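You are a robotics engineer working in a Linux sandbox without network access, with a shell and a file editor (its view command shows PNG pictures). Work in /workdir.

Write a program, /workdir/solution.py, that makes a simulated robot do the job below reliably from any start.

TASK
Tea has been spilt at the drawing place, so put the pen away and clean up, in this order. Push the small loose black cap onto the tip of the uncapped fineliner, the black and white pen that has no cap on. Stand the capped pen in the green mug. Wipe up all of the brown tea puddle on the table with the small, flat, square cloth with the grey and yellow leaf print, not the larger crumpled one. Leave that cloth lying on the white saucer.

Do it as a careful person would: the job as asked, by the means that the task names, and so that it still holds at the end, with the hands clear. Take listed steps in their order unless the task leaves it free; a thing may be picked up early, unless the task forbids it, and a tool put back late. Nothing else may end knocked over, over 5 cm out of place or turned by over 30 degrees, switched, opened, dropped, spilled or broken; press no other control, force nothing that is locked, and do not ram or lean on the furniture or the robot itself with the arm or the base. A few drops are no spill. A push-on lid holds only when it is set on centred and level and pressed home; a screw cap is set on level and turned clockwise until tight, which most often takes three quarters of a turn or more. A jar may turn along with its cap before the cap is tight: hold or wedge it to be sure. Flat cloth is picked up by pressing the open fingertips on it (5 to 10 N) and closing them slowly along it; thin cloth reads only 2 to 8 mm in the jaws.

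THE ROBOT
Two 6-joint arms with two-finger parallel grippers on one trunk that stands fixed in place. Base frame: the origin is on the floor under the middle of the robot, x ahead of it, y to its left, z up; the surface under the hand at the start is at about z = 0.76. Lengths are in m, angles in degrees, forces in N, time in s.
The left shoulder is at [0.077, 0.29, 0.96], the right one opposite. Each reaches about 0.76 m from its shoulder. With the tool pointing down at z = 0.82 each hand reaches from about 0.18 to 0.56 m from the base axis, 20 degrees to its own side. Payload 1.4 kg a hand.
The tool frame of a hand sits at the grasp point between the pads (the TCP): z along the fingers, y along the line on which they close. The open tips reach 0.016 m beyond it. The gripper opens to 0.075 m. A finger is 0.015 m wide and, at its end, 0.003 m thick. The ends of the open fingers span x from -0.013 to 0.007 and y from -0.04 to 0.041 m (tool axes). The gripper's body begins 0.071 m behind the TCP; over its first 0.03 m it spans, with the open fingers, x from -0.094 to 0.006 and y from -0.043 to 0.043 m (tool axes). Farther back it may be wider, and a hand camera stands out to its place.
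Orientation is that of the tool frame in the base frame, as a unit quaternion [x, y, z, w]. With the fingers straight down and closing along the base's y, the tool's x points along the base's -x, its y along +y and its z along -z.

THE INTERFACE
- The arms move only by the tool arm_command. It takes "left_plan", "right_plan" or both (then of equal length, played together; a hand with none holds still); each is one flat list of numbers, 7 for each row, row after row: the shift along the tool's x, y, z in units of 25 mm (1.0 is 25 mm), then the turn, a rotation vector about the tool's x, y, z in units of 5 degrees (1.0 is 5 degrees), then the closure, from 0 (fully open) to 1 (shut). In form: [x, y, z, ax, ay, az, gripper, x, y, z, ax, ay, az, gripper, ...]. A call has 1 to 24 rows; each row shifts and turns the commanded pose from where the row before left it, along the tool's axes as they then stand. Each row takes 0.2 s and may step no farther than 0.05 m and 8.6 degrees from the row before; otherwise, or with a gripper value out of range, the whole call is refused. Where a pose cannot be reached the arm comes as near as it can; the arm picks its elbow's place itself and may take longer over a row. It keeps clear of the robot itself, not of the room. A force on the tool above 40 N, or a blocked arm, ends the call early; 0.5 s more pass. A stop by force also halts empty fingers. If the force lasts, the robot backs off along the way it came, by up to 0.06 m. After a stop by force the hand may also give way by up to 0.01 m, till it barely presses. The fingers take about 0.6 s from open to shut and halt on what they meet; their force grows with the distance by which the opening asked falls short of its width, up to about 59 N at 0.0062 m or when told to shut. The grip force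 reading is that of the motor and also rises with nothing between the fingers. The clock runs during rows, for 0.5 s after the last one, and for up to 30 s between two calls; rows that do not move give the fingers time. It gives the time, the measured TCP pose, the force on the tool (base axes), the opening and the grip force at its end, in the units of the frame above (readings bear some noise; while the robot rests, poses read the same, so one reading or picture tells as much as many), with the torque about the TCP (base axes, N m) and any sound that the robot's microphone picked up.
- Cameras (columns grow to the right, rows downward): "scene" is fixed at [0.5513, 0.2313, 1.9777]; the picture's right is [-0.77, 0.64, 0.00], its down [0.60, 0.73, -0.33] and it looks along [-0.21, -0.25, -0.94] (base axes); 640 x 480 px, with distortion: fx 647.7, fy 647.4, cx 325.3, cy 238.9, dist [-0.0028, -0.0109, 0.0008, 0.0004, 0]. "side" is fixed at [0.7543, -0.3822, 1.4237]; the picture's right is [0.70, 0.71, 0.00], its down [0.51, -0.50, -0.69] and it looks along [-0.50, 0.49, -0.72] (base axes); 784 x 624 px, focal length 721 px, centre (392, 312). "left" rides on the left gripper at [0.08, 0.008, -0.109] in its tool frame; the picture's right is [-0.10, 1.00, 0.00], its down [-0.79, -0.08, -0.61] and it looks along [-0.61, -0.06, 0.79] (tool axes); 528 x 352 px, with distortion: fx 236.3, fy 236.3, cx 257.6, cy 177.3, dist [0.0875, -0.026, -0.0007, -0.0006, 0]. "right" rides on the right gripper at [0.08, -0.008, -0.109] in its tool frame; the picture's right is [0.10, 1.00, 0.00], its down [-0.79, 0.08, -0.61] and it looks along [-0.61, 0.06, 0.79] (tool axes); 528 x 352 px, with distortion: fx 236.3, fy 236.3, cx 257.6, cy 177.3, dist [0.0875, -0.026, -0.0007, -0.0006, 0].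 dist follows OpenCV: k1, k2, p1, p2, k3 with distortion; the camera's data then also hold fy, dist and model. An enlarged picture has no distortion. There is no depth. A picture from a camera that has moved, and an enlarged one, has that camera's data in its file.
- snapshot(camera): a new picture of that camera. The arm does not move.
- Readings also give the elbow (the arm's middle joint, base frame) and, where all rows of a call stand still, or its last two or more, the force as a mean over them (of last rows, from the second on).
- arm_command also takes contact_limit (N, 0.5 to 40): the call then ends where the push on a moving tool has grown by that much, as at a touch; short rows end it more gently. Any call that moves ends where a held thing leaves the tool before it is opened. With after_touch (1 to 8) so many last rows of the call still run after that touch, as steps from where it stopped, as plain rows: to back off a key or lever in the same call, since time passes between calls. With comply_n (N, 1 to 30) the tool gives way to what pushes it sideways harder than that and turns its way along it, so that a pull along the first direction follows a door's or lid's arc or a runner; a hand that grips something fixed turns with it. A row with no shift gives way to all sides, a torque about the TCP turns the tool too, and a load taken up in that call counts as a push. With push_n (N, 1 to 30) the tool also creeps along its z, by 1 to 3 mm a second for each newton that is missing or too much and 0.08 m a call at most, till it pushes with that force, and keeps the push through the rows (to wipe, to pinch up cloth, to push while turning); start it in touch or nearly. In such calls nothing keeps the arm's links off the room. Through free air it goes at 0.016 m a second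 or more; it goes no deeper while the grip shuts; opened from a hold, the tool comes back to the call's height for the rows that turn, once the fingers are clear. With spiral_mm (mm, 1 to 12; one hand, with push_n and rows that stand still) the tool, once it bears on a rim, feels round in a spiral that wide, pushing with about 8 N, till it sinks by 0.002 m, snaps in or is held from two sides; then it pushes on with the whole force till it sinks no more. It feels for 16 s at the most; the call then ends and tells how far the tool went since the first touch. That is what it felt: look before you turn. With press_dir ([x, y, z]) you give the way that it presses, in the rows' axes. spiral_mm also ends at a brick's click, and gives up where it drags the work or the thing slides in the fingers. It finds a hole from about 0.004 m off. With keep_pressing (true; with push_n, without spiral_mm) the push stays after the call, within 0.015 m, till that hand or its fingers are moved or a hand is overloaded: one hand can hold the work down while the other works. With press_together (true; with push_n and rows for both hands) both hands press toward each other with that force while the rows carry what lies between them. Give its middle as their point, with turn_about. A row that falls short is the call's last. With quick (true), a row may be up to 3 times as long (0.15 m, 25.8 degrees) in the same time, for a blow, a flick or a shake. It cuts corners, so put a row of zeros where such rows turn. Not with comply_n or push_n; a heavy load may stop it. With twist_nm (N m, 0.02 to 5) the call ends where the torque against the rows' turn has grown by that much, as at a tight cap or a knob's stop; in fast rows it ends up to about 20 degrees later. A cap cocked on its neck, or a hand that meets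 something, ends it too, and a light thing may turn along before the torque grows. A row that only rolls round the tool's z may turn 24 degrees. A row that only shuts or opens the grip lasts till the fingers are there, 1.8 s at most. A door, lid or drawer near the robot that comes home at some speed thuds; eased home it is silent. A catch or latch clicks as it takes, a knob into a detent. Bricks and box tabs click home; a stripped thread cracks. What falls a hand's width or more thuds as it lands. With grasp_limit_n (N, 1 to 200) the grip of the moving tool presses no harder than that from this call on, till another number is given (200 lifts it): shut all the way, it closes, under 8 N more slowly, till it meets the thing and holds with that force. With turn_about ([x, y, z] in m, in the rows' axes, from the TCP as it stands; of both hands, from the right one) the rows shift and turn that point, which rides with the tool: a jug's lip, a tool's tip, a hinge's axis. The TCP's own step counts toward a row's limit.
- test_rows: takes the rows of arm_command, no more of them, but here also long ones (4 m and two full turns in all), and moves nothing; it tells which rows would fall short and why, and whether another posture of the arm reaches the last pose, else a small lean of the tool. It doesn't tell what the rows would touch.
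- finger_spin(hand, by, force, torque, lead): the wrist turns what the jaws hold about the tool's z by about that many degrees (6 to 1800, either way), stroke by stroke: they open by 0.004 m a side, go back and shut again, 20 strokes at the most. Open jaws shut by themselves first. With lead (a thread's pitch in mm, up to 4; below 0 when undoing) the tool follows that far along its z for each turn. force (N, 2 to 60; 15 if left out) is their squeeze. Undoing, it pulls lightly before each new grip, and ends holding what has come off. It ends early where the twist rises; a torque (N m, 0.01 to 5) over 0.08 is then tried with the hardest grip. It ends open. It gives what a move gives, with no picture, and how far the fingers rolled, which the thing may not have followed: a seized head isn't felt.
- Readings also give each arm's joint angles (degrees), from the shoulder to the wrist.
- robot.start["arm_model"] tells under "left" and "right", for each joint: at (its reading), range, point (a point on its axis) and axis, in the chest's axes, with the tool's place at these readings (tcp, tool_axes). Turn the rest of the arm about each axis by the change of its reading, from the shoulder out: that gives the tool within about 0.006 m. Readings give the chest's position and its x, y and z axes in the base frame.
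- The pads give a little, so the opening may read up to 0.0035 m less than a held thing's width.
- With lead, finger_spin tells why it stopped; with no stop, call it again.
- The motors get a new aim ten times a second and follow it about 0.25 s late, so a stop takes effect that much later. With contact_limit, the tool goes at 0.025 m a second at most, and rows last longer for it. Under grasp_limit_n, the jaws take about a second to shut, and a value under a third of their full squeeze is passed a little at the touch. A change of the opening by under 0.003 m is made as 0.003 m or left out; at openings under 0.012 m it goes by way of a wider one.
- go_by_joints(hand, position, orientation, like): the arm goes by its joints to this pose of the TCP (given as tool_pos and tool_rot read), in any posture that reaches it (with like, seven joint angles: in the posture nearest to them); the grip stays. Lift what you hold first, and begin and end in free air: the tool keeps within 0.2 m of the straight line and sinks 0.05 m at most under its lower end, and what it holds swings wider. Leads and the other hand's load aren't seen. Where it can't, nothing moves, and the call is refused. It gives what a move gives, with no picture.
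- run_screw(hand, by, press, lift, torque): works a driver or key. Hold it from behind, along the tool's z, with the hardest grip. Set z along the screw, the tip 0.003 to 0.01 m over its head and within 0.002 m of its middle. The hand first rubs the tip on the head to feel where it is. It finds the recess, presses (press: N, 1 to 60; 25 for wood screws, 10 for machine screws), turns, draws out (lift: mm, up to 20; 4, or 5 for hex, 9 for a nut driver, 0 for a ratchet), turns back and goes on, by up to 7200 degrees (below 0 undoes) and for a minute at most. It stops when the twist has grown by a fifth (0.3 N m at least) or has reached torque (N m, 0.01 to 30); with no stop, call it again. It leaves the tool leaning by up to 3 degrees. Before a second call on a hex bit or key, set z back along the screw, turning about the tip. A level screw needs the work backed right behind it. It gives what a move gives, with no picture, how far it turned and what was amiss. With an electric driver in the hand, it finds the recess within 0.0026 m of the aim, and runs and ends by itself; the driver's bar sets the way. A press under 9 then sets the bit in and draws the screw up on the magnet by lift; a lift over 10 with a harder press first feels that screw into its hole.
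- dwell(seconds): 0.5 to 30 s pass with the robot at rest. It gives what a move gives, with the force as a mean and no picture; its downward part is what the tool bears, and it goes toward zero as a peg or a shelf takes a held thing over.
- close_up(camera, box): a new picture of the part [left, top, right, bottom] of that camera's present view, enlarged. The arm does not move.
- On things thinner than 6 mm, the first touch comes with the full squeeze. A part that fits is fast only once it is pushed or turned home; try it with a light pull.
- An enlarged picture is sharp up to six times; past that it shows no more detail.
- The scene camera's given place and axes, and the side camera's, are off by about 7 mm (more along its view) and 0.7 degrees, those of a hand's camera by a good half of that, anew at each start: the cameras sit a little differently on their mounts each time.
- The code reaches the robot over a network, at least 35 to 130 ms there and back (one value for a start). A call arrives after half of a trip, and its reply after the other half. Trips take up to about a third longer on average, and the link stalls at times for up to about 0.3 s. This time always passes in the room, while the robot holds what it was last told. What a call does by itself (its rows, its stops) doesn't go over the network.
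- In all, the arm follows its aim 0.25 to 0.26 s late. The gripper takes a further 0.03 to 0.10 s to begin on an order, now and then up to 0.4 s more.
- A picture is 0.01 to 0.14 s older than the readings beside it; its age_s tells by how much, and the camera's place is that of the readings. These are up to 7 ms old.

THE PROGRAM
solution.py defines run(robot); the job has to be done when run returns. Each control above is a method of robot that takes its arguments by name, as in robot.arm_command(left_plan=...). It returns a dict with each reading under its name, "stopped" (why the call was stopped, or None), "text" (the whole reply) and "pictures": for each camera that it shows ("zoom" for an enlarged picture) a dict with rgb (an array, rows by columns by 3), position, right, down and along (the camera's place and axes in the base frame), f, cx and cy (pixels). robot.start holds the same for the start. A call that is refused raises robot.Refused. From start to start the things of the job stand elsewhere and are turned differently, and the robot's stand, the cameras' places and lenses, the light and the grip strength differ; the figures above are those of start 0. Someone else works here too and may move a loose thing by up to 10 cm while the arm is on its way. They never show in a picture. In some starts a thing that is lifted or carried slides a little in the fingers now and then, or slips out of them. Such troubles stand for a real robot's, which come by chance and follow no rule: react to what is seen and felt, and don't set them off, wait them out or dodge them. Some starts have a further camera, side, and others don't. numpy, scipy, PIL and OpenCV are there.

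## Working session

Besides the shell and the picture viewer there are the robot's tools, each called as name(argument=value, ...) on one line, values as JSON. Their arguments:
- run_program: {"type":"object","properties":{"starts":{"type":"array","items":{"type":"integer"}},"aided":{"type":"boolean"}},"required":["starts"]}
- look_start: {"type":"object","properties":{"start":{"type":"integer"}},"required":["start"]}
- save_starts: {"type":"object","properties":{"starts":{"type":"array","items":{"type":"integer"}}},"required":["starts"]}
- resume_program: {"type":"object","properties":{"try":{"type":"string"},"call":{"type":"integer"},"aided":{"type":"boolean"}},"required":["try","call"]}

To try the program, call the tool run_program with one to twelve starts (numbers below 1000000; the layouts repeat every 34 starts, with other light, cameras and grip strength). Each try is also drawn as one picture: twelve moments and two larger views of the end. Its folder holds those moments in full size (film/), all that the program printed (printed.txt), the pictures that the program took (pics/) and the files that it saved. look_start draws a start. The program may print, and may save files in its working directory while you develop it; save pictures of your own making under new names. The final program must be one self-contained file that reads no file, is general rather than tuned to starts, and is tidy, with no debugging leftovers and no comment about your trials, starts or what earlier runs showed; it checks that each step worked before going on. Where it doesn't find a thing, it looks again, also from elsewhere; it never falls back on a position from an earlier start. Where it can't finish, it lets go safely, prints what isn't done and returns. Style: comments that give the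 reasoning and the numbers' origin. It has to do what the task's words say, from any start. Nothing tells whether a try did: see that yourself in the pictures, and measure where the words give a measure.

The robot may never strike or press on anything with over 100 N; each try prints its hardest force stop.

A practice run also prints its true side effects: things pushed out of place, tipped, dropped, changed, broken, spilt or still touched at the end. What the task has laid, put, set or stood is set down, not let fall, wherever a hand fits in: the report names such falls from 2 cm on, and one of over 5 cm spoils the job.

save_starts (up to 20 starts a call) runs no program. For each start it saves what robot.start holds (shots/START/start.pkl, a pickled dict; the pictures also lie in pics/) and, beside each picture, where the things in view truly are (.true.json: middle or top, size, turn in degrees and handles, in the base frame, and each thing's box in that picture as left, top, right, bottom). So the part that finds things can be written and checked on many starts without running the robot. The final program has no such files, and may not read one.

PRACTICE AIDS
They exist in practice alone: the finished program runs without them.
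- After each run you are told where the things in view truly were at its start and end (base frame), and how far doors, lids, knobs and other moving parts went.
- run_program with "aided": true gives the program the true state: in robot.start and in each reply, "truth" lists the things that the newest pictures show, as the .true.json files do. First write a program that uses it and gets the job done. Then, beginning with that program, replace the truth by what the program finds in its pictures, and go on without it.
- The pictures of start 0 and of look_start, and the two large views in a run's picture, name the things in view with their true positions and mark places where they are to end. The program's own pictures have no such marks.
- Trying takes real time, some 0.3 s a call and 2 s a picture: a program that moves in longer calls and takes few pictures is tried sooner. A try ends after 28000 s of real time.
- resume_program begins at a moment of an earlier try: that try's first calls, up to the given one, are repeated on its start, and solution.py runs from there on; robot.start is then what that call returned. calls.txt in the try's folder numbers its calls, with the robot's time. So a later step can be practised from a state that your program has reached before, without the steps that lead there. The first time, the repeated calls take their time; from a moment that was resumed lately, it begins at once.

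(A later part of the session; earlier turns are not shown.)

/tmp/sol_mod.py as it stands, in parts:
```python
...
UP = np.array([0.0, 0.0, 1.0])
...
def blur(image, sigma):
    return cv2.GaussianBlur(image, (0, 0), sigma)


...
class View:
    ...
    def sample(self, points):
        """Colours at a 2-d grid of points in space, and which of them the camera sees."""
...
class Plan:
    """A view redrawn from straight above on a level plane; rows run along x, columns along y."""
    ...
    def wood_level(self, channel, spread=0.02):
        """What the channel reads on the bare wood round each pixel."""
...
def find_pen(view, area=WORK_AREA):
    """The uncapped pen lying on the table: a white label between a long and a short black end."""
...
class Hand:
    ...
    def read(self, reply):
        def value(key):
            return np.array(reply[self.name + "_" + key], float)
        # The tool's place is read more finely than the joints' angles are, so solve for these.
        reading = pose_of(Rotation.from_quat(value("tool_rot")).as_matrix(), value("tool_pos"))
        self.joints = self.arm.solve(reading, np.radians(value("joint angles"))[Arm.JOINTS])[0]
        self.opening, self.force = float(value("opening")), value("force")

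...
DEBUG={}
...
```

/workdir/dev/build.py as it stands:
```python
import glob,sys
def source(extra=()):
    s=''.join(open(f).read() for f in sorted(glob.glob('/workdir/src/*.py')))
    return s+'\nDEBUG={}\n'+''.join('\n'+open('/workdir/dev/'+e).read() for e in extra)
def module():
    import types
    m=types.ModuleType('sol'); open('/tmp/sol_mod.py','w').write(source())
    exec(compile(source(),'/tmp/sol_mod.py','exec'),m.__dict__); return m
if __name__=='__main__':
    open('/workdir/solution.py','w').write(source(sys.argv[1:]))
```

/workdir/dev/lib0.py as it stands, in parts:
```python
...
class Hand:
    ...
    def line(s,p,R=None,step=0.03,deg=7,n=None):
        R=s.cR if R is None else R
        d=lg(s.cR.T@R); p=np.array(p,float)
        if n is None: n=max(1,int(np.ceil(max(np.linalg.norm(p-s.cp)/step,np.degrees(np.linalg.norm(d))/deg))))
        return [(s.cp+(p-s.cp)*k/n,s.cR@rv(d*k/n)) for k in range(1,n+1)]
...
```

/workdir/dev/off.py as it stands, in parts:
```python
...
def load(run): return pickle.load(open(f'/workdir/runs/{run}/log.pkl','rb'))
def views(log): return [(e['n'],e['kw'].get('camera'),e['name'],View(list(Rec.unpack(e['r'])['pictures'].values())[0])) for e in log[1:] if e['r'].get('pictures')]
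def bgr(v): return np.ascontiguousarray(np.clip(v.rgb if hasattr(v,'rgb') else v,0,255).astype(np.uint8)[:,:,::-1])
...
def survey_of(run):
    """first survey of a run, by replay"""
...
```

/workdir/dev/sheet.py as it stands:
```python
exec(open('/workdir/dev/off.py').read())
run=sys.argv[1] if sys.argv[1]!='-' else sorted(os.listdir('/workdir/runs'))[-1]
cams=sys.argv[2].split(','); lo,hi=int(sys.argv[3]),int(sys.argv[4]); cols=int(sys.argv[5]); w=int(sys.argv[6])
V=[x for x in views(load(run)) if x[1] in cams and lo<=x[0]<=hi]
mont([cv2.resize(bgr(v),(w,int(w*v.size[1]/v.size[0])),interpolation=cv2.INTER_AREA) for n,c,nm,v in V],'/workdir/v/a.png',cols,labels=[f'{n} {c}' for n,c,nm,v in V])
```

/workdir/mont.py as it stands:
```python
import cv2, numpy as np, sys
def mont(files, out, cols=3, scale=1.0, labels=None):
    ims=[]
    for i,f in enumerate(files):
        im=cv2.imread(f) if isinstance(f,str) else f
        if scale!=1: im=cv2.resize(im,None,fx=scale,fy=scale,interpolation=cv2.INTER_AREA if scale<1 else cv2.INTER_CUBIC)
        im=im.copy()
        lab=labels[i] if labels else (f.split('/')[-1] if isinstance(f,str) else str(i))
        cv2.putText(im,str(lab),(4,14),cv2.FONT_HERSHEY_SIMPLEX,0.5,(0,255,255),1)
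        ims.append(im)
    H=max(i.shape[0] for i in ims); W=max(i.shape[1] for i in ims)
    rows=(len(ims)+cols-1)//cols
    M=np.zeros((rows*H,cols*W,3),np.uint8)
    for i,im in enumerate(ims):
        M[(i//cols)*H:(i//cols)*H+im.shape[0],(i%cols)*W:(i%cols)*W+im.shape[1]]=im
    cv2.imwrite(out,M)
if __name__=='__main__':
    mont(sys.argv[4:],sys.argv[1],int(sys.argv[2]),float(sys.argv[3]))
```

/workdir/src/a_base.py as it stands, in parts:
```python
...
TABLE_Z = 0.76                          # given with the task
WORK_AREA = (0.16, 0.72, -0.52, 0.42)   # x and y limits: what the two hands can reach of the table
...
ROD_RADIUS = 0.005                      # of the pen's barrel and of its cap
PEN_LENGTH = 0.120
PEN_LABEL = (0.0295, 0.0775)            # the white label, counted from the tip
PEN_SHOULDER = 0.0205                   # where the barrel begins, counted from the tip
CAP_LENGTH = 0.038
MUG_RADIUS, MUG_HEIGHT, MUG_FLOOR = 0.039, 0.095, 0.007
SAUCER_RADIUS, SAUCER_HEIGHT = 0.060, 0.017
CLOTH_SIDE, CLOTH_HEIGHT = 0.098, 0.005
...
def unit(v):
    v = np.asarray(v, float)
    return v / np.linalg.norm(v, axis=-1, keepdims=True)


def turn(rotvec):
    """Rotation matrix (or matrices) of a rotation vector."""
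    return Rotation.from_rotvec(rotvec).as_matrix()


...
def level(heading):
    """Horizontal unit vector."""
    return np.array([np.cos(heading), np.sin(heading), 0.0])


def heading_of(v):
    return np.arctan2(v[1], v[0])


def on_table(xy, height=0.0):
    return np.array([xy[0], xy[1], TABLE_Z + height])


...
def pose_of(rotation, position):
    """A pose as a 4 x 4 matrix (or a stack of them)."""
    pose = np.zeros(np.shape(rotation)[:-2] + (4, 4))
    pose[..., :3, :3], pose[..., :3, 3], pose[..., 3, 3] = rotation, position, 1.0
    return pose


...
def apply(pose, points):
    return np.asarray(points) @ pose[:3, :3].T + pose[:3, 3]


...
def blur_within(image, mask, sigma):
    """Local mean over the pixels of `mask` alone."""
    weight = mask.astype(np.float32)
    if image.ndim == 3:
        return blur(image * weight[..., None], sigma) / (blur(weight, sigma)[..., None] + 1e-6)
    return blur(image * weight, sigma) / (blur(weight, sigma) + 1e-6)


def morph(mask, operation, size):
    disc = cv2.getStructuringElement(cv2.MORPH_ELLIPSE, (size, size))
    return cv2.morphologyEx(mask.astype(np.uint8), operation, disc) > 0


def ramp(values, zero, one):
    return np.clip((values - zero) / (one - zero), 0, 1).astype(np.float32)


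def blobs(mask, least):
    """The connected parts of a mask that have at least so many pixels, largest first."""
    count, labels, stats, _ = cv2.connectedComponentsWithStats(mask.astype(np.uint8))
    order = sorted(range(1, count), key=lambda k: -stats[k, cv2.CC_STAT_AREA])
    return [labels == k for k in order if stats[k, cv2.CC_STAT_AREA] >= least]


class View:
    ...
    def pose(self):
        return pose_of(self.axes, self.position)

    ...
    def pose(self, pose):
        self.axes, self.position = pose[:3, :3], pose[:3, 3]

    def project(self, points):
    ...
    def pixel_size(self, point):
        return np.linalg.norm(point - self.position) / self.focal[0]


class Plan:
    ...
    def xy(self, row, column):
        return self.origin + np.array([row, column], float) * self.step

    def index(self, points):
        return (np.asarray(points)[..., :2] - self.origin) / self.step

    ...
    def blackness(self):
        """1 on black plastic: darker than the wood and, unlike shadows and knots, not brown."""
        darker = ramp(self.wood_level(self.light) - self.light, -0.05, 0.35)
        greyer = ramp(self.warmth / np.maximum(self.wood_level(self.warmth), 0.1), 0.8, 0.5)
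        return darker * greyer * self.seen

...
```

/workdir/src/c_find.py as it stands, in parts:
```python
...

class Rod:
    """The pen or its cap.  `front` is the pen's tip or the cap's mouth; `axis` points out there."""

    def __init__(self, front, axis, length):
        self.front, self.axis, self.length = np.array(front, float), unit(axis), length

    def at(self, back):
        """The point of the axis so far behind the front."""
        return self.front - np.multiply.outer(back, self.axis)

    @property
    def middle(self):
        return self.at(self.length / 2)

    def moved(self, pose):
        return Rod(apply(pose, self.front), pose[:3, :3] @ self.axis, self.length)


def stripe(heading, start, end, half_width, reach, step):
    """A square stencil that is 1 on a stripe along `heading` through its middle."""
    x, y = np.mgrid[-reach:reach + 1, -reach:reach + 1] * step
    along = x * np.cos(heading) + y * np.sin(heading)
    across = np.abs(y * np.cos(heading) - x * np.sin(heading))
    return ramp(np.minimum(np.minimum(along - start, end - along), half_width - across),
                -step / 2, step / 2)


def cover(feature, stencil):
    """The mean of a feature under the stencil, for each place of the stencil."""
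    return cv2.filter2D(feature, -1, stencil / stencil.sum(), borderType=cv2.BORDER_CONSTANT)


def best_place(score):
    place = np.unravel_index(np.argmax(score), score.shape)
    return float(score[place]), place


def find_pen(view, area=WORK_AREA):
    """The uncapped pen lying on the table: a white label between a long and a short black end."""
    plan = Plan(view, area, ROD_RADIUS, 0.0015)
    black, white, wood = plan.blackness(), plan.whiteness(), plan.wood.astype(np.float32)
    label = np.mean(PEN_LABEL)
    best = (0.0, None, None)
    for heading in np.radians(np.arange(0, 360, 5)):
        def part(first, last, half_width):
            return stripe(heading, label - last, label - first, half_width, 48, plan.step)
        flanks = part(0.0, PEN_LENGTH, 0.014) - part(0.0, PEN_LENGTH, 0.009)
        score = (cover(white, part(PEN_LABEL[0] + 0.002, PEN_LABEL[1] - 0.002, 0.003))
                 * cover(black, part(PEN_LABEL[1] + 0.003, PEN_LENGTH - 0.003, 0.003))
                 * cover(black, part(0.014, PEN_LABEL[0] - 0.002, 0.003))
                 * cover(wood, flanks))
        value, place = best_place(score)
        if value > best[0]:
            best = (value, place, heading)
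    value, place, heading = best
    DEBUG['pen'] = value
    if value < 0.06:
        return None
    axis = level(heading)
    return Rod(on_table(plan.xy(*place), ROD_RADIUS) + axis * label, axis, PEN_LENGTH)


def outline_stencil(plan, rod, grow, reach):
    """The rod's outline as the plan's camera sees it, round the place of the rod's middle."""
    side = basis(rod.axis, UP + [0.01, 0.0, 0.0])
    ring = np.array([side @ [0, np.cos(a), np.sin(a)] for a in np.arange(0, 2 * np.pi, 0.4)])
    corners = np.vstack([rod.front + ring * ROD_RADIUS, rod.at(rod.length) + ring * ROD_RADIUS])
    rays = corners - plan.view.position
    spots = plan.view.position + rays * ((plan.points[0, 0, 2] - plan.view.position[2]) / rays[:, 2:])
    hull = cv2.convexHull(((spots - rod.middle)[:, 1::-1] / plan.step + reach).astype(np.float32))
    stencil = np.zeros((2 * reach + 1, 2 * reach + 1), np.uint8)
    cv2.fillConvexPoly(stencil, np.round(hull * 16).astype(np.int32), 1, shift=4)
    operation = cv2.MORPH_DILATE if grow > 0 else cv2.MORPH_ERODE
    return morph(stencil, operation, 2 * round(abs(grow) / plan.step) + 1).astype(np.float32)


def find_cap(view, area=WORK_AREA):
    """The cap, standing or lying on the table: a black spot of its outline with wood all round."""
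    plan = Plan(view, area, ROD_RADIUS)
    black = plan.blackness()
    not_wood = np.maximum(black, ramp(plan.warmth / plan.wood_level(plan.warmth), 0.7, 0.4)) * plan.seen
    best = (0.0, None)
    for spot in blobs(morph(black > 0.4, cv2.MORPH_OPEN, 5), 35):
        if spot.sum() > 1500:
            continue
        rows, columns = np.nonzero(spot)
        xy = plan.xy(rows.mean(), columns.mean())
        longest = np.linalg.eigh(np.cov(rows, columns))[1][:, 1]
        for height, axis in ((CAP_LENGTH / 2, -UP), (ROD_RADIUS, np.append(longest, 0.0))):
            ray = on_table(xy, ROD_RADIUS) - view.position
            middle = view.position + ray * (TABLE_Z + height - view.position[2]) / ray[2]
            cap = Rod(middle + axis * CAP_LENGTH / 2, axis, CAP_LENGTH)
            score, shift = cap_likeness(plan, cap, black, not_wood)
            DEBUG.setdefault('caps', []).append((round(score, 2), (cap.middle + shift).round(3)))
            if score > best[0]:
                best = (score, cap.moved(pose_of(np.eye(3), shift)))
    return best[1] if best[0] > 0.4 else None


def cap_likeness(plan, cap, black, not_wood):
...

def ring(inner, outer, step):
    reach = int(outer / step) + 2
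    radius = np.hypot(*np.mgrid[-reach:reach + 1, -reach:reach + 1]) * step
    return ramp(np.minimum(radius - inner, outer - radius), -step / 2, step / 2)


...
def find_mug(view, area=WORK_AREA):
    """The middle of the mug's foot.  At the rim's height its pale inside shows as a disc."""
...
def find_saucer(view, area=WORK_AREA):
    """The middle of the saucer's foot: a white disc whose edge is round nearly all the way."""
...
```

View /workdir/v/a.png

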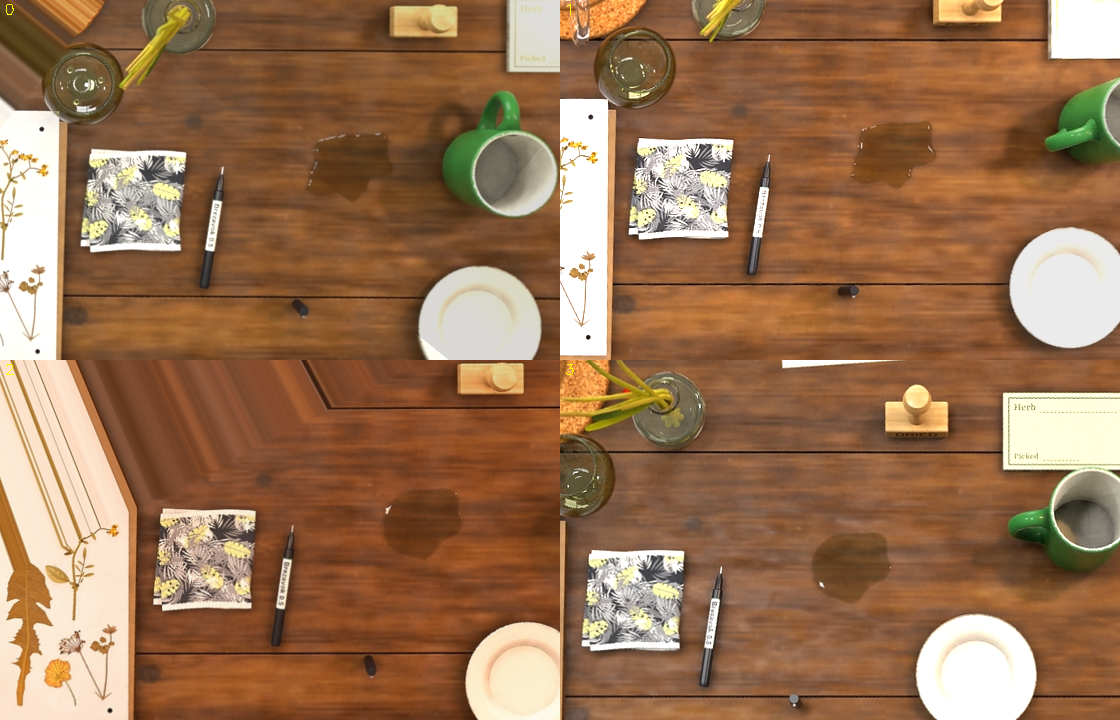

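```bash
cd /workdir; cat > dev/t4.py <<'E'
exec(open('/workdir/dev/off.py').read())
ims=[]
P={0:(0.475,-0.05),5:(0.485,-0.035),11:(0.478,-0.122),15:(0.435,0.01)}
for s in (0,5,11,15):
    v=survey_of(f'008_start{s}'); p=Plan(v,(0.3,0.62,-0.26,0.14),0,0.001)
    d=np.linalg.norm(p.points[...,:2]-P[s],axis=2); ins=d<0.022; out=(d>0.055)&(d<0.09)&p.wood
    print(s,'rgb',p.rgb[ins].mean(0).round(),p.rgb[out].mean(0).round(),[(n,round(float(c[ins].mean()),3),round(float(c[ins].std()),3),round(float(c[out].mean()),3),round(float(c[out].std()),3)) for n,c in (('l',p.light),('r',p.redness),('y',p.yellowness))])
    for c,g in ((p.light,300),(p.redness,700),(p.yellowness,500),(p.yellowness-1.5*p.redness,500)):
        c=blur(c,1); x=128+g*(c-p.wood_level(c,0.06)); ims.append(bgr(np.dstack([x]*3)[::-1,::-1]))
mont([cv2.resize(i,None,fx=.8,fy=.8,interpolation=cv2.INTER_AREA) for i in ims],'/workdir/v/a.png',4)
E
python3 dev/t4.py
```

```text
0 rgb [89. 57. 27.] [121.  77.  43.] [('l', 4.181, 0.047, 4.474, 0.137), ('r', 0.408, 0.03, 0.41, 0.03), ('y', 0.622, 0.049, 0.515, 0.069)]
5 rgb [115.  70.  34.] [156.  98.  57.] [('l', 4.391, 0.053, 4.709, 0.095), ('r', 0.449, 0.032, 0.439, 0.022), ('y', 0.63, 0.062, 0.485, 0.062)]
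11 rgb [99. 54. 25.] [134.  73.  38.] [('l', 4.207, 0.056, 4.494, 0.089), ('r', 0.537, 0.029, 0.558, 0.025), ('y', 0.645, 0.048, 0.579, 0.073)]
15 rgb [102.  68.  37.] [142.  95.  64.] [('l', 4.34, 0.054, 4.683, 0.077), ('r', 0.372, 0.021, 0.376, 0.036), ('y', 0.518, 0.03, 0.364, 0.077)]
```

View /workdir/v/a.png

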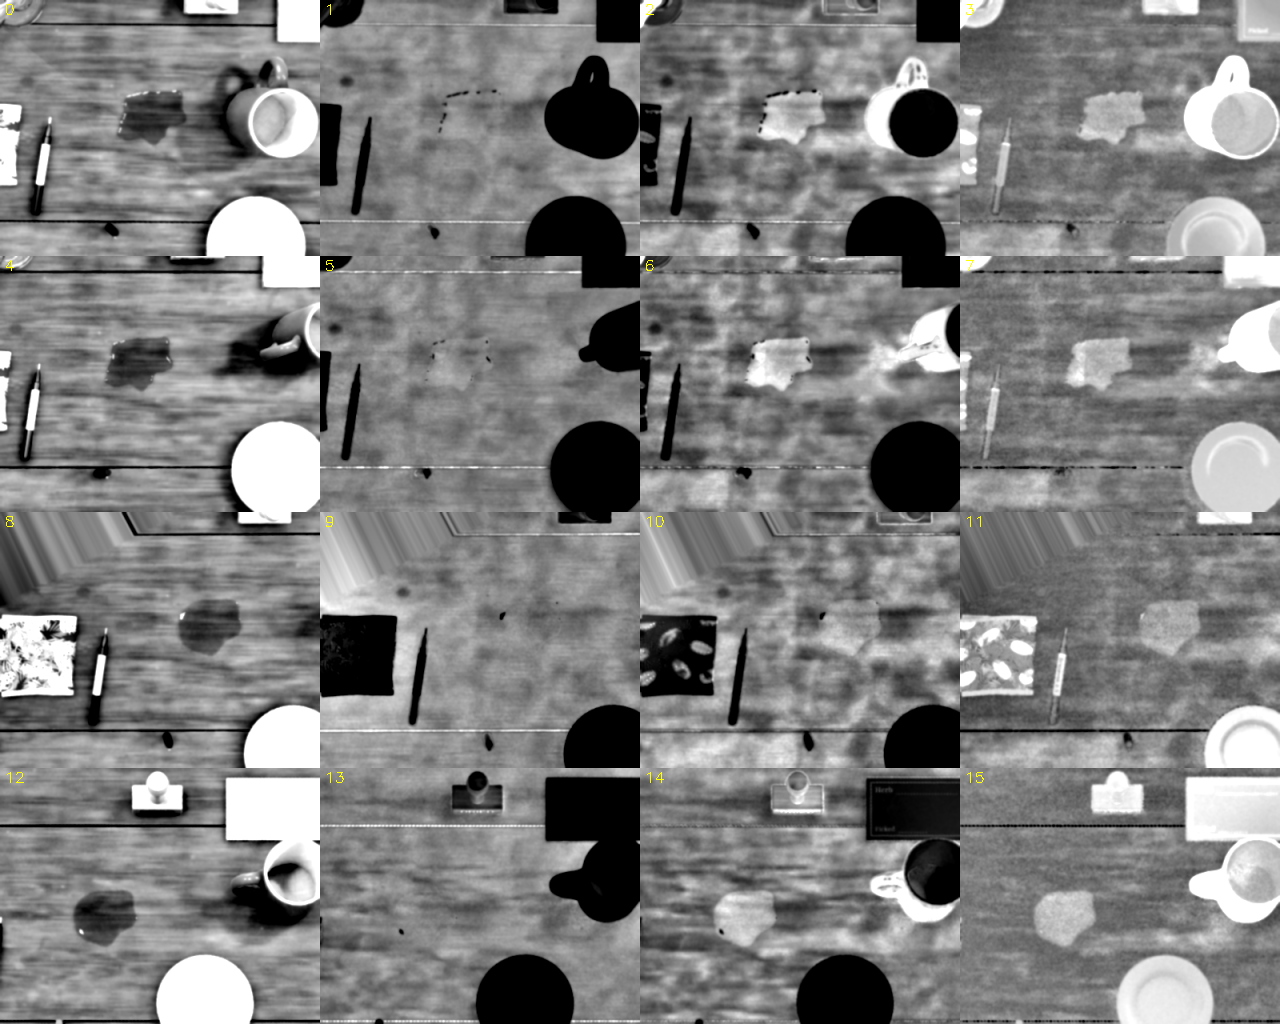

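```bash
cd /workdir; python3 - <<'E'
import json,glob,cv2,sys
from mont import mont
seen={}
for f in sorted(glob.glob('shots/*/pics/*.true.json')):
    for t in json.load(open(f))['things']:
        if 'cloth' in t['name'] or 'towel' in t['name'] or 'napkin' in t['name']:
            seen.setdefault(t['name'],[]).append((f,t.get('centre'),t.get('box')))
for k,v in seen.items(): print(k,len(v),v[0],v[-1])
mont([cv2.imread(f'shots/{s}/pics/000_scene.png') for s in (0,3,8,21)],'v/a.png',2)
E
```

```text
leaf print cloth 160 ('shots/0/pics/000_left.true.json', [0.442, 0.163, 0.763], [244, 136, 313, 195]) ('shots/9/pics/000_side.true.json', [0.492, 0.163, 0.763], [552, 414, 657, 503])
```

View /workdir/v/a.png

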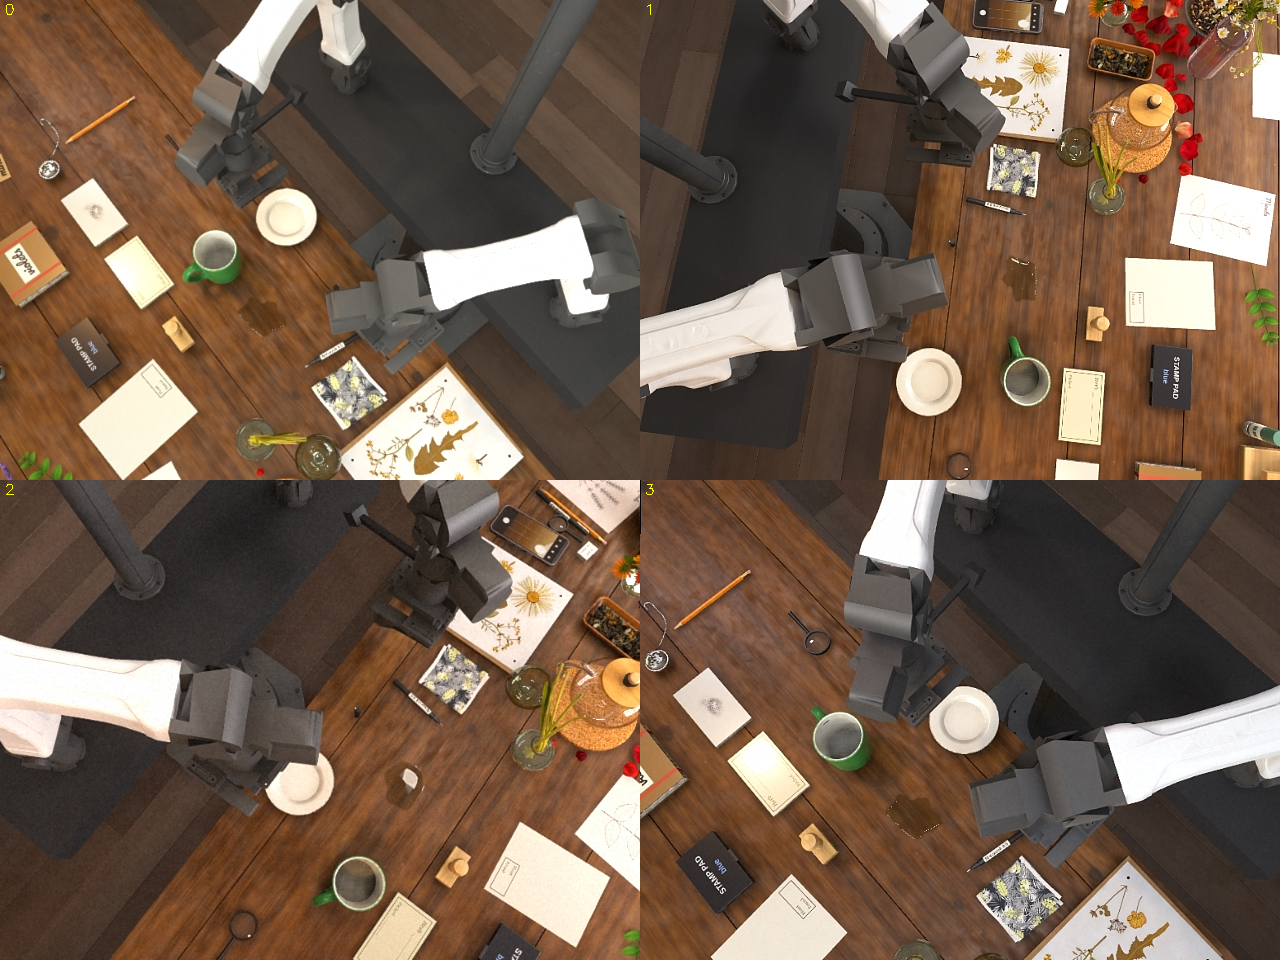

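```bash
cd /workdir; cat dev/e5.py; python3 dev/sheet.py 010_start0 scene,side 30 200 5 320;  python3 - <<'E'
import cv2; print(cv2.imread('/workdir/v/a.png').shape)
E
```

```text
def experiment(robot):
    rig,eyes,big,pen,off=begin(robot); L,R=rig.hands
    def cloth(p,reach=0.1):
        eyes.close('side',p,reach); t=robot.T('leaf print cloth'); note('cloth',{k:t[k] for k in('centre','top_z','lies_open','own_corners')})
    c=np.array(robot.T('leaf print cloth')['centre'])+off
    A=pointing_down(rad(-10),15); tip=[0.001,0,0.016]
    L.go(pose_of(pointing_down(0),[0.3,0.25,0.95]))
    L.go(placed(A,tip,on_table(c,0.08))); look(eyes,L)
    r=L.go(placed(A,tip,on_table(c,0.012)),0.02,within=0.0015); show(L,r,'above')
    r=L.stand(10,push_n=7,press_dir=(A.T@-UP).tolist()); show(L,r,'pressed'); cloth(c)
    plan=[]
    for k in range(1,17): plan+=[0,0,0,0,0,0,min(1,k/14)]
    r=robot.arm_command(left_plan=plan,push_n=7,press_dir=(A.T@-UP).tolist()); L.read(r); L.closure=1.; L.command=L.joints.copy(); show(L,r,'closed'); cloth(c)
    r=L.stand(3); show(L,r,'stand')
    r=L.go(placed(A,tip,on_table(c,0.04)),0.02); show(L,r,'up'); cloth(c)
    r=L.go(placed(A,tip,on_table(c,0.11)),0.02); show(L,r,'up'); cloth(c+[0,0,0.06]); look(eyes,L)
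    p=np.array(robot.T(PEN)['centre'])+off+[0.054,-0.134,0]
    A=pointing_down(rad(-40),25)
    r=L.go(placed(A,tip,on_table(p,0.11)),0.03); cloth(p+[0,0,0.06])
    r=L.go(placed(A,tip,on_table(p,0.015)),0.015); show(L,r,'down'); cloth(p)
    r=L.stand(10,push_n=6,press_dir=(A.T@-UP).tolist()); show(L,r,'pressed'); cloth(p)
    r=L.go(placed(A,tip,on_table(p,0.11)),0.02); cloth(p+[0,0,0.03])
    r=L.go(placed(A,tip,on_table(p,0.004)),0.015); show(L,r,'down')
    for a in np.arange(0,7,1.0):
        r=L.go(placed(A,tip,on_table(p+0.025*level(a),-0.002)),0.01); show(L,r,'wipe')
    cloth(p)
    r=L.go(placed(A,tip,on_table(p,0.12)),0.02); cloth(p+[0,0,0.03]); eyes.close('scene',p,0.1)
(254, 1600, 3)
```

View /workdir/v/a.png

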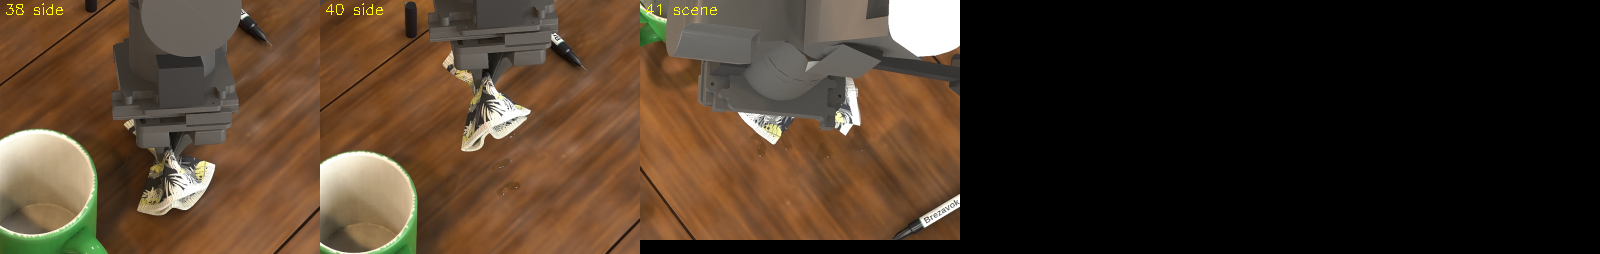

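```bash
cd /workdir; cat > dev/t4.py <<'E'
exec(open('/workdir/dev/off.py').read())
log=load('011_start0'); V=views(log)
print([(n,c,nm[0]) for n,c,nm,v in V if n<45])
ims=[]
v=survey_of('008_start5'); pen=find_pen(v)
for run in ('008_start0','008_start5','008_start15'):
    v=survey_of(run); pen=find_pen(v); side=np.cross(UP,pen.axis)
    s,t=np.meshgrid(np.arange(-0.01,0.13,0.0001),np.arange(-0.01,0.01,0.0001))
    im=bgr(v.sample(pen.front-s[...,None]*pen.axis+t[...,None]*side)[0]*1.3)
    for k in range(0,1400,50): cv2.line(im,(k,0),(k,25 if k%100==0 else 12),(255,255,0),1)
    ims.append(im)
mont(ims,'/workdir/v/a.png',1)
E
python3 dev/t4.py
```

```text
[(2, 'scene', 's'), (3, 'scene', 'c'), (4, 'scene', 'c'), (5, 'scene', 'c'), (6, 'side', 's'), (9, 'left', 's'), (12, 'left', 's'), (15, 'left', 's'), (16, 'side', 'c'), (20, 'right', 's'), (22, 'right', 's'), (23, 'right', 'c'), (29, 'right', 's'), (30, 'right', 'c'), (31, 'side', 'c'), (35, 'right', 's'), (36, 'right', 'c'), (37, 'side', 'c'), (42, 'right', 's'), (44, 'left', 's')]
```

View /workdir/v/a.png

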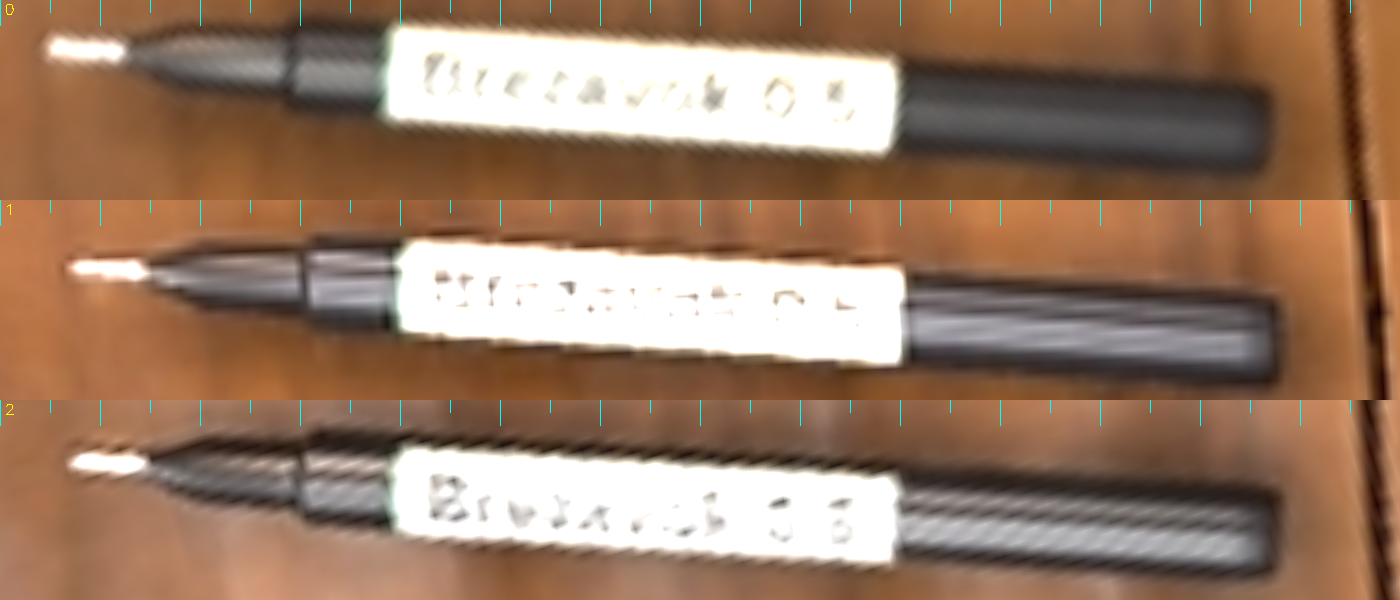

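```bash
cd /workdir; python3 - <<'E'
import re
s=open('src/a_base.py').read()
s=s.replace("""PEN_LABEL = (0.0295, 0.0775)            # the white label, counted from the tip
PEN_SHOULDER = 0.0205                   # where the barrel begins, counted from the tip
CAP_LENGTH = 0.038
""","""PEN_LABEL = (0.0325, 0.083)             # the white label, counted from the tip
PEN_SHOULDER = 0.023                    # where the barrel begins and the cap's mouth comes to rest
PEN_PROFILE = ((0.0075, 0.014, 0.0229, 0.023), (0.0008, 0.0035, 0.0035, 0.0048))   # places and radii
CAP_LENGTH = 0.038
""")
open('src/a_base.py','w').write(s)
E
cat > src/c_rods.py <<'E'


# ---------------------------------------------------------------------------------- pen and cap

class Rod:
    """The pen or its cap.  `front` is the pen's tip or the cap's mouth; `axis` points out there."""

    def __init__(self, front, axis, length):
        self.front, self.axis, self.length = np.array(front, float), unit(axis), length

    def at(self, back):
        """The point of the axis so far behind the front."""
        return self.front - np.multiply.outer(back, self.axis)

    @property
    def middle(self):
        return self.at(self.length / 2)

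    def moved(self, pose):
        return Rod(apply(pose, self.front), pose[:3, :3] @ self.axis, self.length)


class Outline:
    """Where a rod's outline is looked for: along both sides at some places, and round some ends."""

    def __init__(self, places, radii, ends=()):
        self.places, self.radii, self.ends = places, np.broadcast_to(radii, places.shape), ends

    @classmethod
    def of_pen(cls, last, ends=()):
        places = np.append(np.arange(0.0085, 0.0145, 0.001), np.arange(0.016, last, 0.0028))
        return cls(places, np.interp(places, *PEN_PROFILE), ends)

    @classmethod
    def of_cap(cls, last, ends):
        return cls(np.linspace(0.0015, last, 8), ROD_RADIUS, ends)

    def parts(self, fronts, axes, camera):
        """For a stack of rods, each part's points as that camera sees them, and the way outward."""
        fronts, axes = fronts[:, None], axes[:, None]
        rays = unit(fronts - axes * self.places.mean() - camera)
        across = unit(np.cross(axes, rays))
        centres = fronts - axes * self.places[:, None]
        for side in (-1, 1):
            yield centres + side * across * self.radii[:, None], side * across
        bulge = np.cross(across, axes) * np.sign(np.sum(axes * rays, axis=2, keepdims=True))
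        angles = np.radians([-50, -25, 0, 25, 50])[:, None]
        for place in self.ends:
            way = 1 if place == 0 else -1
            rim = across * np.sin(angles) - way * bulge * np.cos(angles)
            yield fronts - axes * place + ROD_RADIUS * rim, way * np.cross(rays, across)

    def contrast(self, fronts, axes, view, brown, gap):
        """For each part, the share of the wood's brown that is lost in crossing the outline."""
        shares = []
        for points, outward in self.parts(fronts, axes, view.position):
            outer, inner = (cv2.remap(brown, view.project(points + way * gap * outward).astype(np.float32),
                                      None, cv2.INTER_LINEAR, borderMode=cv2.BORDER_REPLICATE)
                            for way in (1, -1))
            shares.append(np.mean((outer - inner) / (np.maximum(outer, inner) + 0.05), axis=1))
        return np.array(shares)

    def fit(self, rod, views, frame, spread):
        """Move the rod so that it lies on its outline in all the views.

        `spread` tells how far it may be off: shifts along and turns about the axes of `frame`.
        The search draws many rods and narrows round the best, while the pictures are sharpened.
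        Gives the rod and the contrast of its worst part: near 0.6 if it is there, near 0 if not.
        """
        local, spread = rod.moved(np.linalg.inv(frame)), np.array(spread, float)
        # Black plastic, its glare and the white label all lack the wood's brown; shadows keep it.
        browns = [(v.rgb[..., 0].astype(np.float32) - v.rgb[..., 2]) / (v.rgb[..., 0] + np.float32(20))
                  for v in views]
        random = np.random.default_rng(0)
        draws = random.normal(size=(4000, 6))
        for gap in (0.0025, 0.002, 0.0015, 0.0012, 0.001, 0.0008, 0.0007, 0.0007):
            poses = frame @ pose_of(turn(draws[:, 3:] * spread[3:]), draws[:, :3] * spread[:3])
            fronts, axes = poses[:, :3, :3] @ local.front + poses[:, :3, 3], poses[:, :3, :3] @ local.axis
            smooth = [np.maximum(blur(brown, 0.6 * gap / view.pixel_size(rod.middle)), 0)
                      for view, brown in zip(views, browns)]
            shares = np.vstack([self.contrast(fronts, axes, view, brown, gap)
                                for view, brown in zip(views, smooth)])
            order = np.argsort(0.003 * np.sum(draws ** 2, axis=1) - shares.mean(axis=0))
            elite = draws[order[:40]]
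            pairs = random.integers(40, size=(3, 1000))
            draws = np.vstack([elite, elite[pairs[0] // 2] + 0.5 * (elite[pairs[1]] - elite[pairs[2]])])
        best = order[0]
        DEBUG['fit'] = shares[:, best]
        return Rod(fronts[best], axes[best], rod.length), shares[:, best].min()

    def fit_on_table(self, rod, views, slack):
        turning = 0.0 if abs(rod.axis[2]) > 0.9 else min(slack / rod.length * 2, 0.4)
        return self.fit(rod, views, pose_of(np.eye(3), rod.middle), [slack, slack, 0, 0, 0, turning])


WHOLE_PEN = Outline.of_pen(PEN_LENGTH - 0.002, [PEN_LENGTH])
WHOLE_CAP = Outline.of_cap(CAP_LENGTH - 0.0015, [0, CAP_LENGTH])
PEN_FRONT = Outline.of_pen(0.055)       # what stands out of the fingers
CAP_FRONT = Outline.of_cap(0.012, [0])
SEEN = 0.2                              # an outline with less contrast than this is not there
E
python3 - <<'E'
s=open('/workdir/src/c_find.py').read()
a=s.index('class Rod:'); b=s.index('def stripe')
s=s[:a]+s[b:]
a=s.index('def outline_stencil'); b=s.index('def ring(')
s=s[:a]+'''def find_cap(view, area=WORK_AREA):
    """The cap, standing or lying on the table: a dark spot of its outline with wood all round."""
    plan = Plan(view, area, ROD_RADIUS)
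    black = plan.blackness()
    odd = (ramp(plan.warmth / plan.wood_level(plan.warmth), 0.8, 0.5) > 0.5) & plan.seen
    best = (SEEN, None)
    for spot in blobs(morph(odd, cv2.MORPH_OPEN, 5), 40):
        if spot.sum() > 1200 or black[spot].mean() < 0.2:
            continue
        rows, columns = np.nonzero(spot)
        ray = on_table(plan.xy(rows.mean(), columns.mean()), ROD_RADIUS) - view.position
        longest = np.linalg.eigh(np.cov(rows, columns))[1][:, 1]
        for height, axis in ((CAP_LENGTH / 2, -UP), (ROD_RADIUS, np.append(longest, 0.0))):
            middle = view.position + ray * (TABLE_Z + height - view.position[2]) / ray[2]
            cap, contrast = WHOLE_CAP.fit_on_table(Rod(middle + axis * CAP_LENGTH / 2, axis, CAP_LENGTH),
                                                   [view], 0.002)
            DEBUG.setdefault('caps', []).append((round(float(contrast), 2), cap.middle.round(3)))
            if contrast > best[0]:
                best = (contrast, cap)
    return best[1]


'''+s[b:]
s=s.replace('''    axis = level(heading)
    return Rod(on_table(plan.xy(*place), ROD_RADIUS) + axis * label, axis, PEN_LENGTH)
''','''    axis = level(heading)
    rough = Rod(on_table(plan.xy(*place), ROD_RADIUS) + axis * label, axis, PEN_LENGTH)
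    return WHOLE_PEN.fit_on_table(rough, [view], 0.002)[0]
''')
s+='''

def find_cloth(view, area=WORK_AREA):
    """The table's points under the leaf print: a small patch of busy grey and white with yellow."""
    plan = Plan(view, area, CLOTH_HEIGHT)
    odd = (plan.warmth < 0.65 * plan.wood_level(plan.warmth)) & plan.seen
    light = blur(plan.light, 0.7)
    busy = np.sqrt(blur_within((light - blur_within(light, odd, 3)) ** 2, odd, 4))
    yellow = plan.yellowness - 2 * np.abs(plan.redness - np.median(plan.redness[odd] if odd.any() else 0))
    yellow = (yellow > 0.22) & (plan.light > plan.wood_level(plan.light) + 0.3) & plan.seen
    printed = (busy > 0.11) & (blur((odd | yellow).astype(np.float32), 4) > 0.85)
    for patch in blobs(morph(morph(printed, cv2.MORPH_CLOSE, 9), cv2.MORPH_OPEN, 15), 800):
        whole = morph(patch, cv2.MORPH_DILATE, 17) & morph(odd | yellow, cv2.MORPH_CLOSE, 7)
        DEBUG.setdefault('cloths', []).append((int(whole.sum()), round(float(yellow[patch].mean()), 2), round(float(busy[patch].mean()), 2)))
        if whole.sum() * plan.step ** 2 < 2.5 * CLOTH_SIDE ** 2 and 0.02 < yellow[patch].mean() < 0.4:
            return plan.points[whole]
    return None


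def teaness(plan):
    """Higher where tea lies: the wood shows through it darker, and more olive than in a shadow."""
    return plan.yellowness - 1.8 * plan.redness - 0.25 * plan.light


def find_puddle(view, area=WORK_AREA):
    """The table's points under the puddle: tea-like within a disc, and bare wood round that."""
    plan = Plan(view, area)
    tea, wood = teaness(plan), plan.wood.astype(np.float32)
    tea = np.clip(tea - plan.wood_level(tea, 0.08), -0.2, 0.2) * wood
    inner, outer = ring(-1, 0.028, plan.step), ring(0.05, 0.065, plan.step)
    inside, around = (cover(tea, stencil) / (cover(wood, stencil) + 0.05) for stencil in (inner, outer))
    brown = ramp(plan.redness / plan.wood_level(plan.redness, 0.08), 0.6, 0.8) * wood
    likely = ramp(cover(brown, inner), 0.3, 0.7) * ramp(cover(brown, ring(0.03, 0.065, plan.step)), 0.6, 0.9)
    score, place = best_place((inside - around) * likely)
    DEBUG['puddle'] = score
    if score < 0.07:
        return None
    near = np.linalg.norm(plan.points - plan.points[place], axis=2)
    wet = (blur(tea, 1.5) > (inside[place] + around[place]) / 2) | ~plan.wood & (near < 0.035)
    parts = blobs(morph(wet & (near < 0.065), cv2.MORPH_OPEN, 7), 300)
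    return plan.points[max(parts, key=lambda part: np.sum(near[part] < 0.028))] if parts else None
'''
open('/workdir/src/d_find.py','w').write(s)
E
rm src/c_find.py
cat > dev/t5.py <<'E'
exec(open('/workdir/dev/off.py').read())
ims=[]
for run in sys.argv[1:]:
    v=survey_of(run); DEBUG.clear(); t=time.time()
    pen=find_pen(v); fp=DEBUG.get('fit'); cap=find_cap(v); cl=find_cloth(v); pu=find_puddle(v); mug=find_mug(v); sau=find_saucer(v)
    print(run,'pen %.2f'%DEBUG['pen'],fp.round(2),'%.1f'%np.degrees(heading_of(pen.axis)),'caps',sorted([c[0] for c in DEBUG.get('caps',[])])[::-1][:4],cap and cap.axis[2],'cloth',DEBUG.get('cloths'),'pud %.2f'%DEBUG['puddle'],'mug %.2f sau %.2f'%(DEBUG['mug'],DEBUG['saucer']),'%.1fs'%(time.time()-t))
    p=Plan(v,(0.24,0.64,-0.4,0.3)); im=bgr(p.rgb)
    for pts,col in ((cl,(255,0,0)),(pu,(0,255,255))):
        if pts is not None:
            m=np.zeros(im.shape[:2],np.uint8); ij=np.round(p.index(pts)).astype(int); ok=np.all((ij>=0)&(ij<m.shape),axis=1); m[tuple(ij[ok].T)]=1
            cv2.drawContours(im,cv2.findContours(m,cv2.RETR_LIST,cv2.CHAIN_APPROX_NONE)[0],-1,col,1)
    for q,r in ((pen and pen.front,4),(cap and cap.front,10),(mug,39),(sau,60)):
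        if q is not None: cv2.circle(im,tuple(np.round(p.index(q)[::-1]).astype(int).tolist()),r,(0,0,255),1)
    ims.append(cv2.resize(np.ascontiguousarray(im[::-1,::-1]),None,fx=.57,fy=.57,interpolation=cv2.INTER_AREA))
mont(ims,'/workdir/v/a.png',4)
E
python3 dev/t5.py 008_start{0,5,11,15}
```

```text
008_start0 pen 0.26 [0.39 0.5  0.48] -8.7 caps [0.14, 0.06, 0.05, 0.05] None cloth [(4657, 0.12, 0.16)] pud 0.18 mug 0.85 sau 0.93 6.5s
008_start5 pen 0.18 [0.4  0.46 0.53] -8.0 caps [0.16, 0.06, 0.04, 0.03] None cloth [(9654, 0.12, 0.18)] pud 0.21 mug 0.87 sau 0.98 6.7s
008_start11 pen 0.43 [0.32 0.38 0.3 ] -7.9 caps [0.08, 0.08, 0.07, 0.06] None cloth None pud 0.17 mug 0.47 sau 0.99 5.4s
008_start15 pen 0.21 [0.37 0.4  0.46] -7.6 caps [0.16, 0.06, 0.06, 0.06] None cloth [(6536, 0.11, 0.16)] pud 0.21 mug 0.59 sau 0.99 8.2s
```

View /workdir/v/a.png

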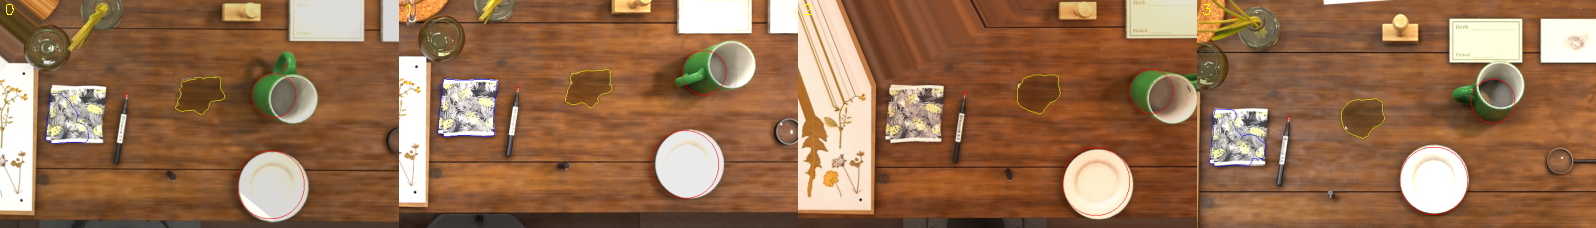

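```bash
cd /workdir; python3 - <<'E'
s=open('/workdir/src/c_rods.py').read()
s=s.replace('''        best = order[0]
        DEBUG['fit'] = shares[:, best]
        return Rod(fronts[best], axes[best], rod.length), shares[:, best].min()
''','''        best = order[:1]
        shares = [self.contrast(fronts[best], axes[best], view, brown, 0.003)     # clears the cap's clip
                  for view, brown in zip(views, smooth)]
        DEBUG['fit'] = np.ravel(shares)
        return Rod(fronts[best[0]], axes[best[0]], rod.length), np.min(shares)
''')
s=s.replace("return cls(np.linspace(0.0015, last, 8), ROD_RADIUS, ends)","""places = 0.001 + (last - 0.001) * np.linspace(0, 1, 10) ** 2      # most where the clip has ended
        return cls(places, ROD_RADIUS, ends)""")
open('/workdir/src/c_rods.py','w').write(s)
E
cat > dev/t4.py <<'E'
exec(open('/workdir/dev/off.py').read())
ims=[]
for s in (0,5,11,15):
    v=survey_of(f'008_start{s}'); plan=Plan(v,(0.26,0.66,-0.05,0.42),0.005)
    odd = (plan.warmth < 0.65 * plan.wood_level(plan.warmth)) & plan.seen
    light = blur(plan.light, 0.7)
    busy = np.sqrt(blur_within((light - blur_within(light, odd, 3)) ** 2, odd, 4))
    for x in (plan.rgb,odd*255.,busy*800,128+400*(plan.yellowness-1.5*plan.redness)):
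        ims.append(bgr((x if x.ndim==3 else np.dstack([x]*3))[::-1,::-1]))
mont([cv2.resize(i,None,fx=.6,fy=.6,interpolation=cv2.INTER_AREA) for i in ims],'/workdir/v/a.png',4)
E
python3 dev/t5.py 008_start{0,5,11,15}; python3 dev/t4.py
```

```text
008_start0 pen 0.26 [0.74 0.81 0.72] -8.7 caps [0.48, 0.26, 0.21, 0.16] -1.0 cloth [(4657, 0.12, 0.16)] pud 0.18 mug 0.85 sau 0.93 5.9s
008_start5 pen 0.18 [0.76 0.83 0.74] -8.0 caps [0.33, 0.18, 0.14, 0.12] 0.0 cloth [(9654, 0.12, 0.18)] pud 0.21 mug 0.87 sau 0.98 6.3s
008_start11 pen 0.43 [0.57 0.62 0.54] -7.9 caps [0.19, 0.17, 0.06, 0.02] None cloth None pud 0.17 mug 0.47 sau 0.99 5.2s
008_start15 pen 0.21 [0.7  0.82 0.67] -7.6 caps [0.21, 0.13, 0.13, 0.11] -1.0 cloth [(6536, 0.11, 0.16)] pud 0.21 mug 0.59 sau 0.99 6.3s
```

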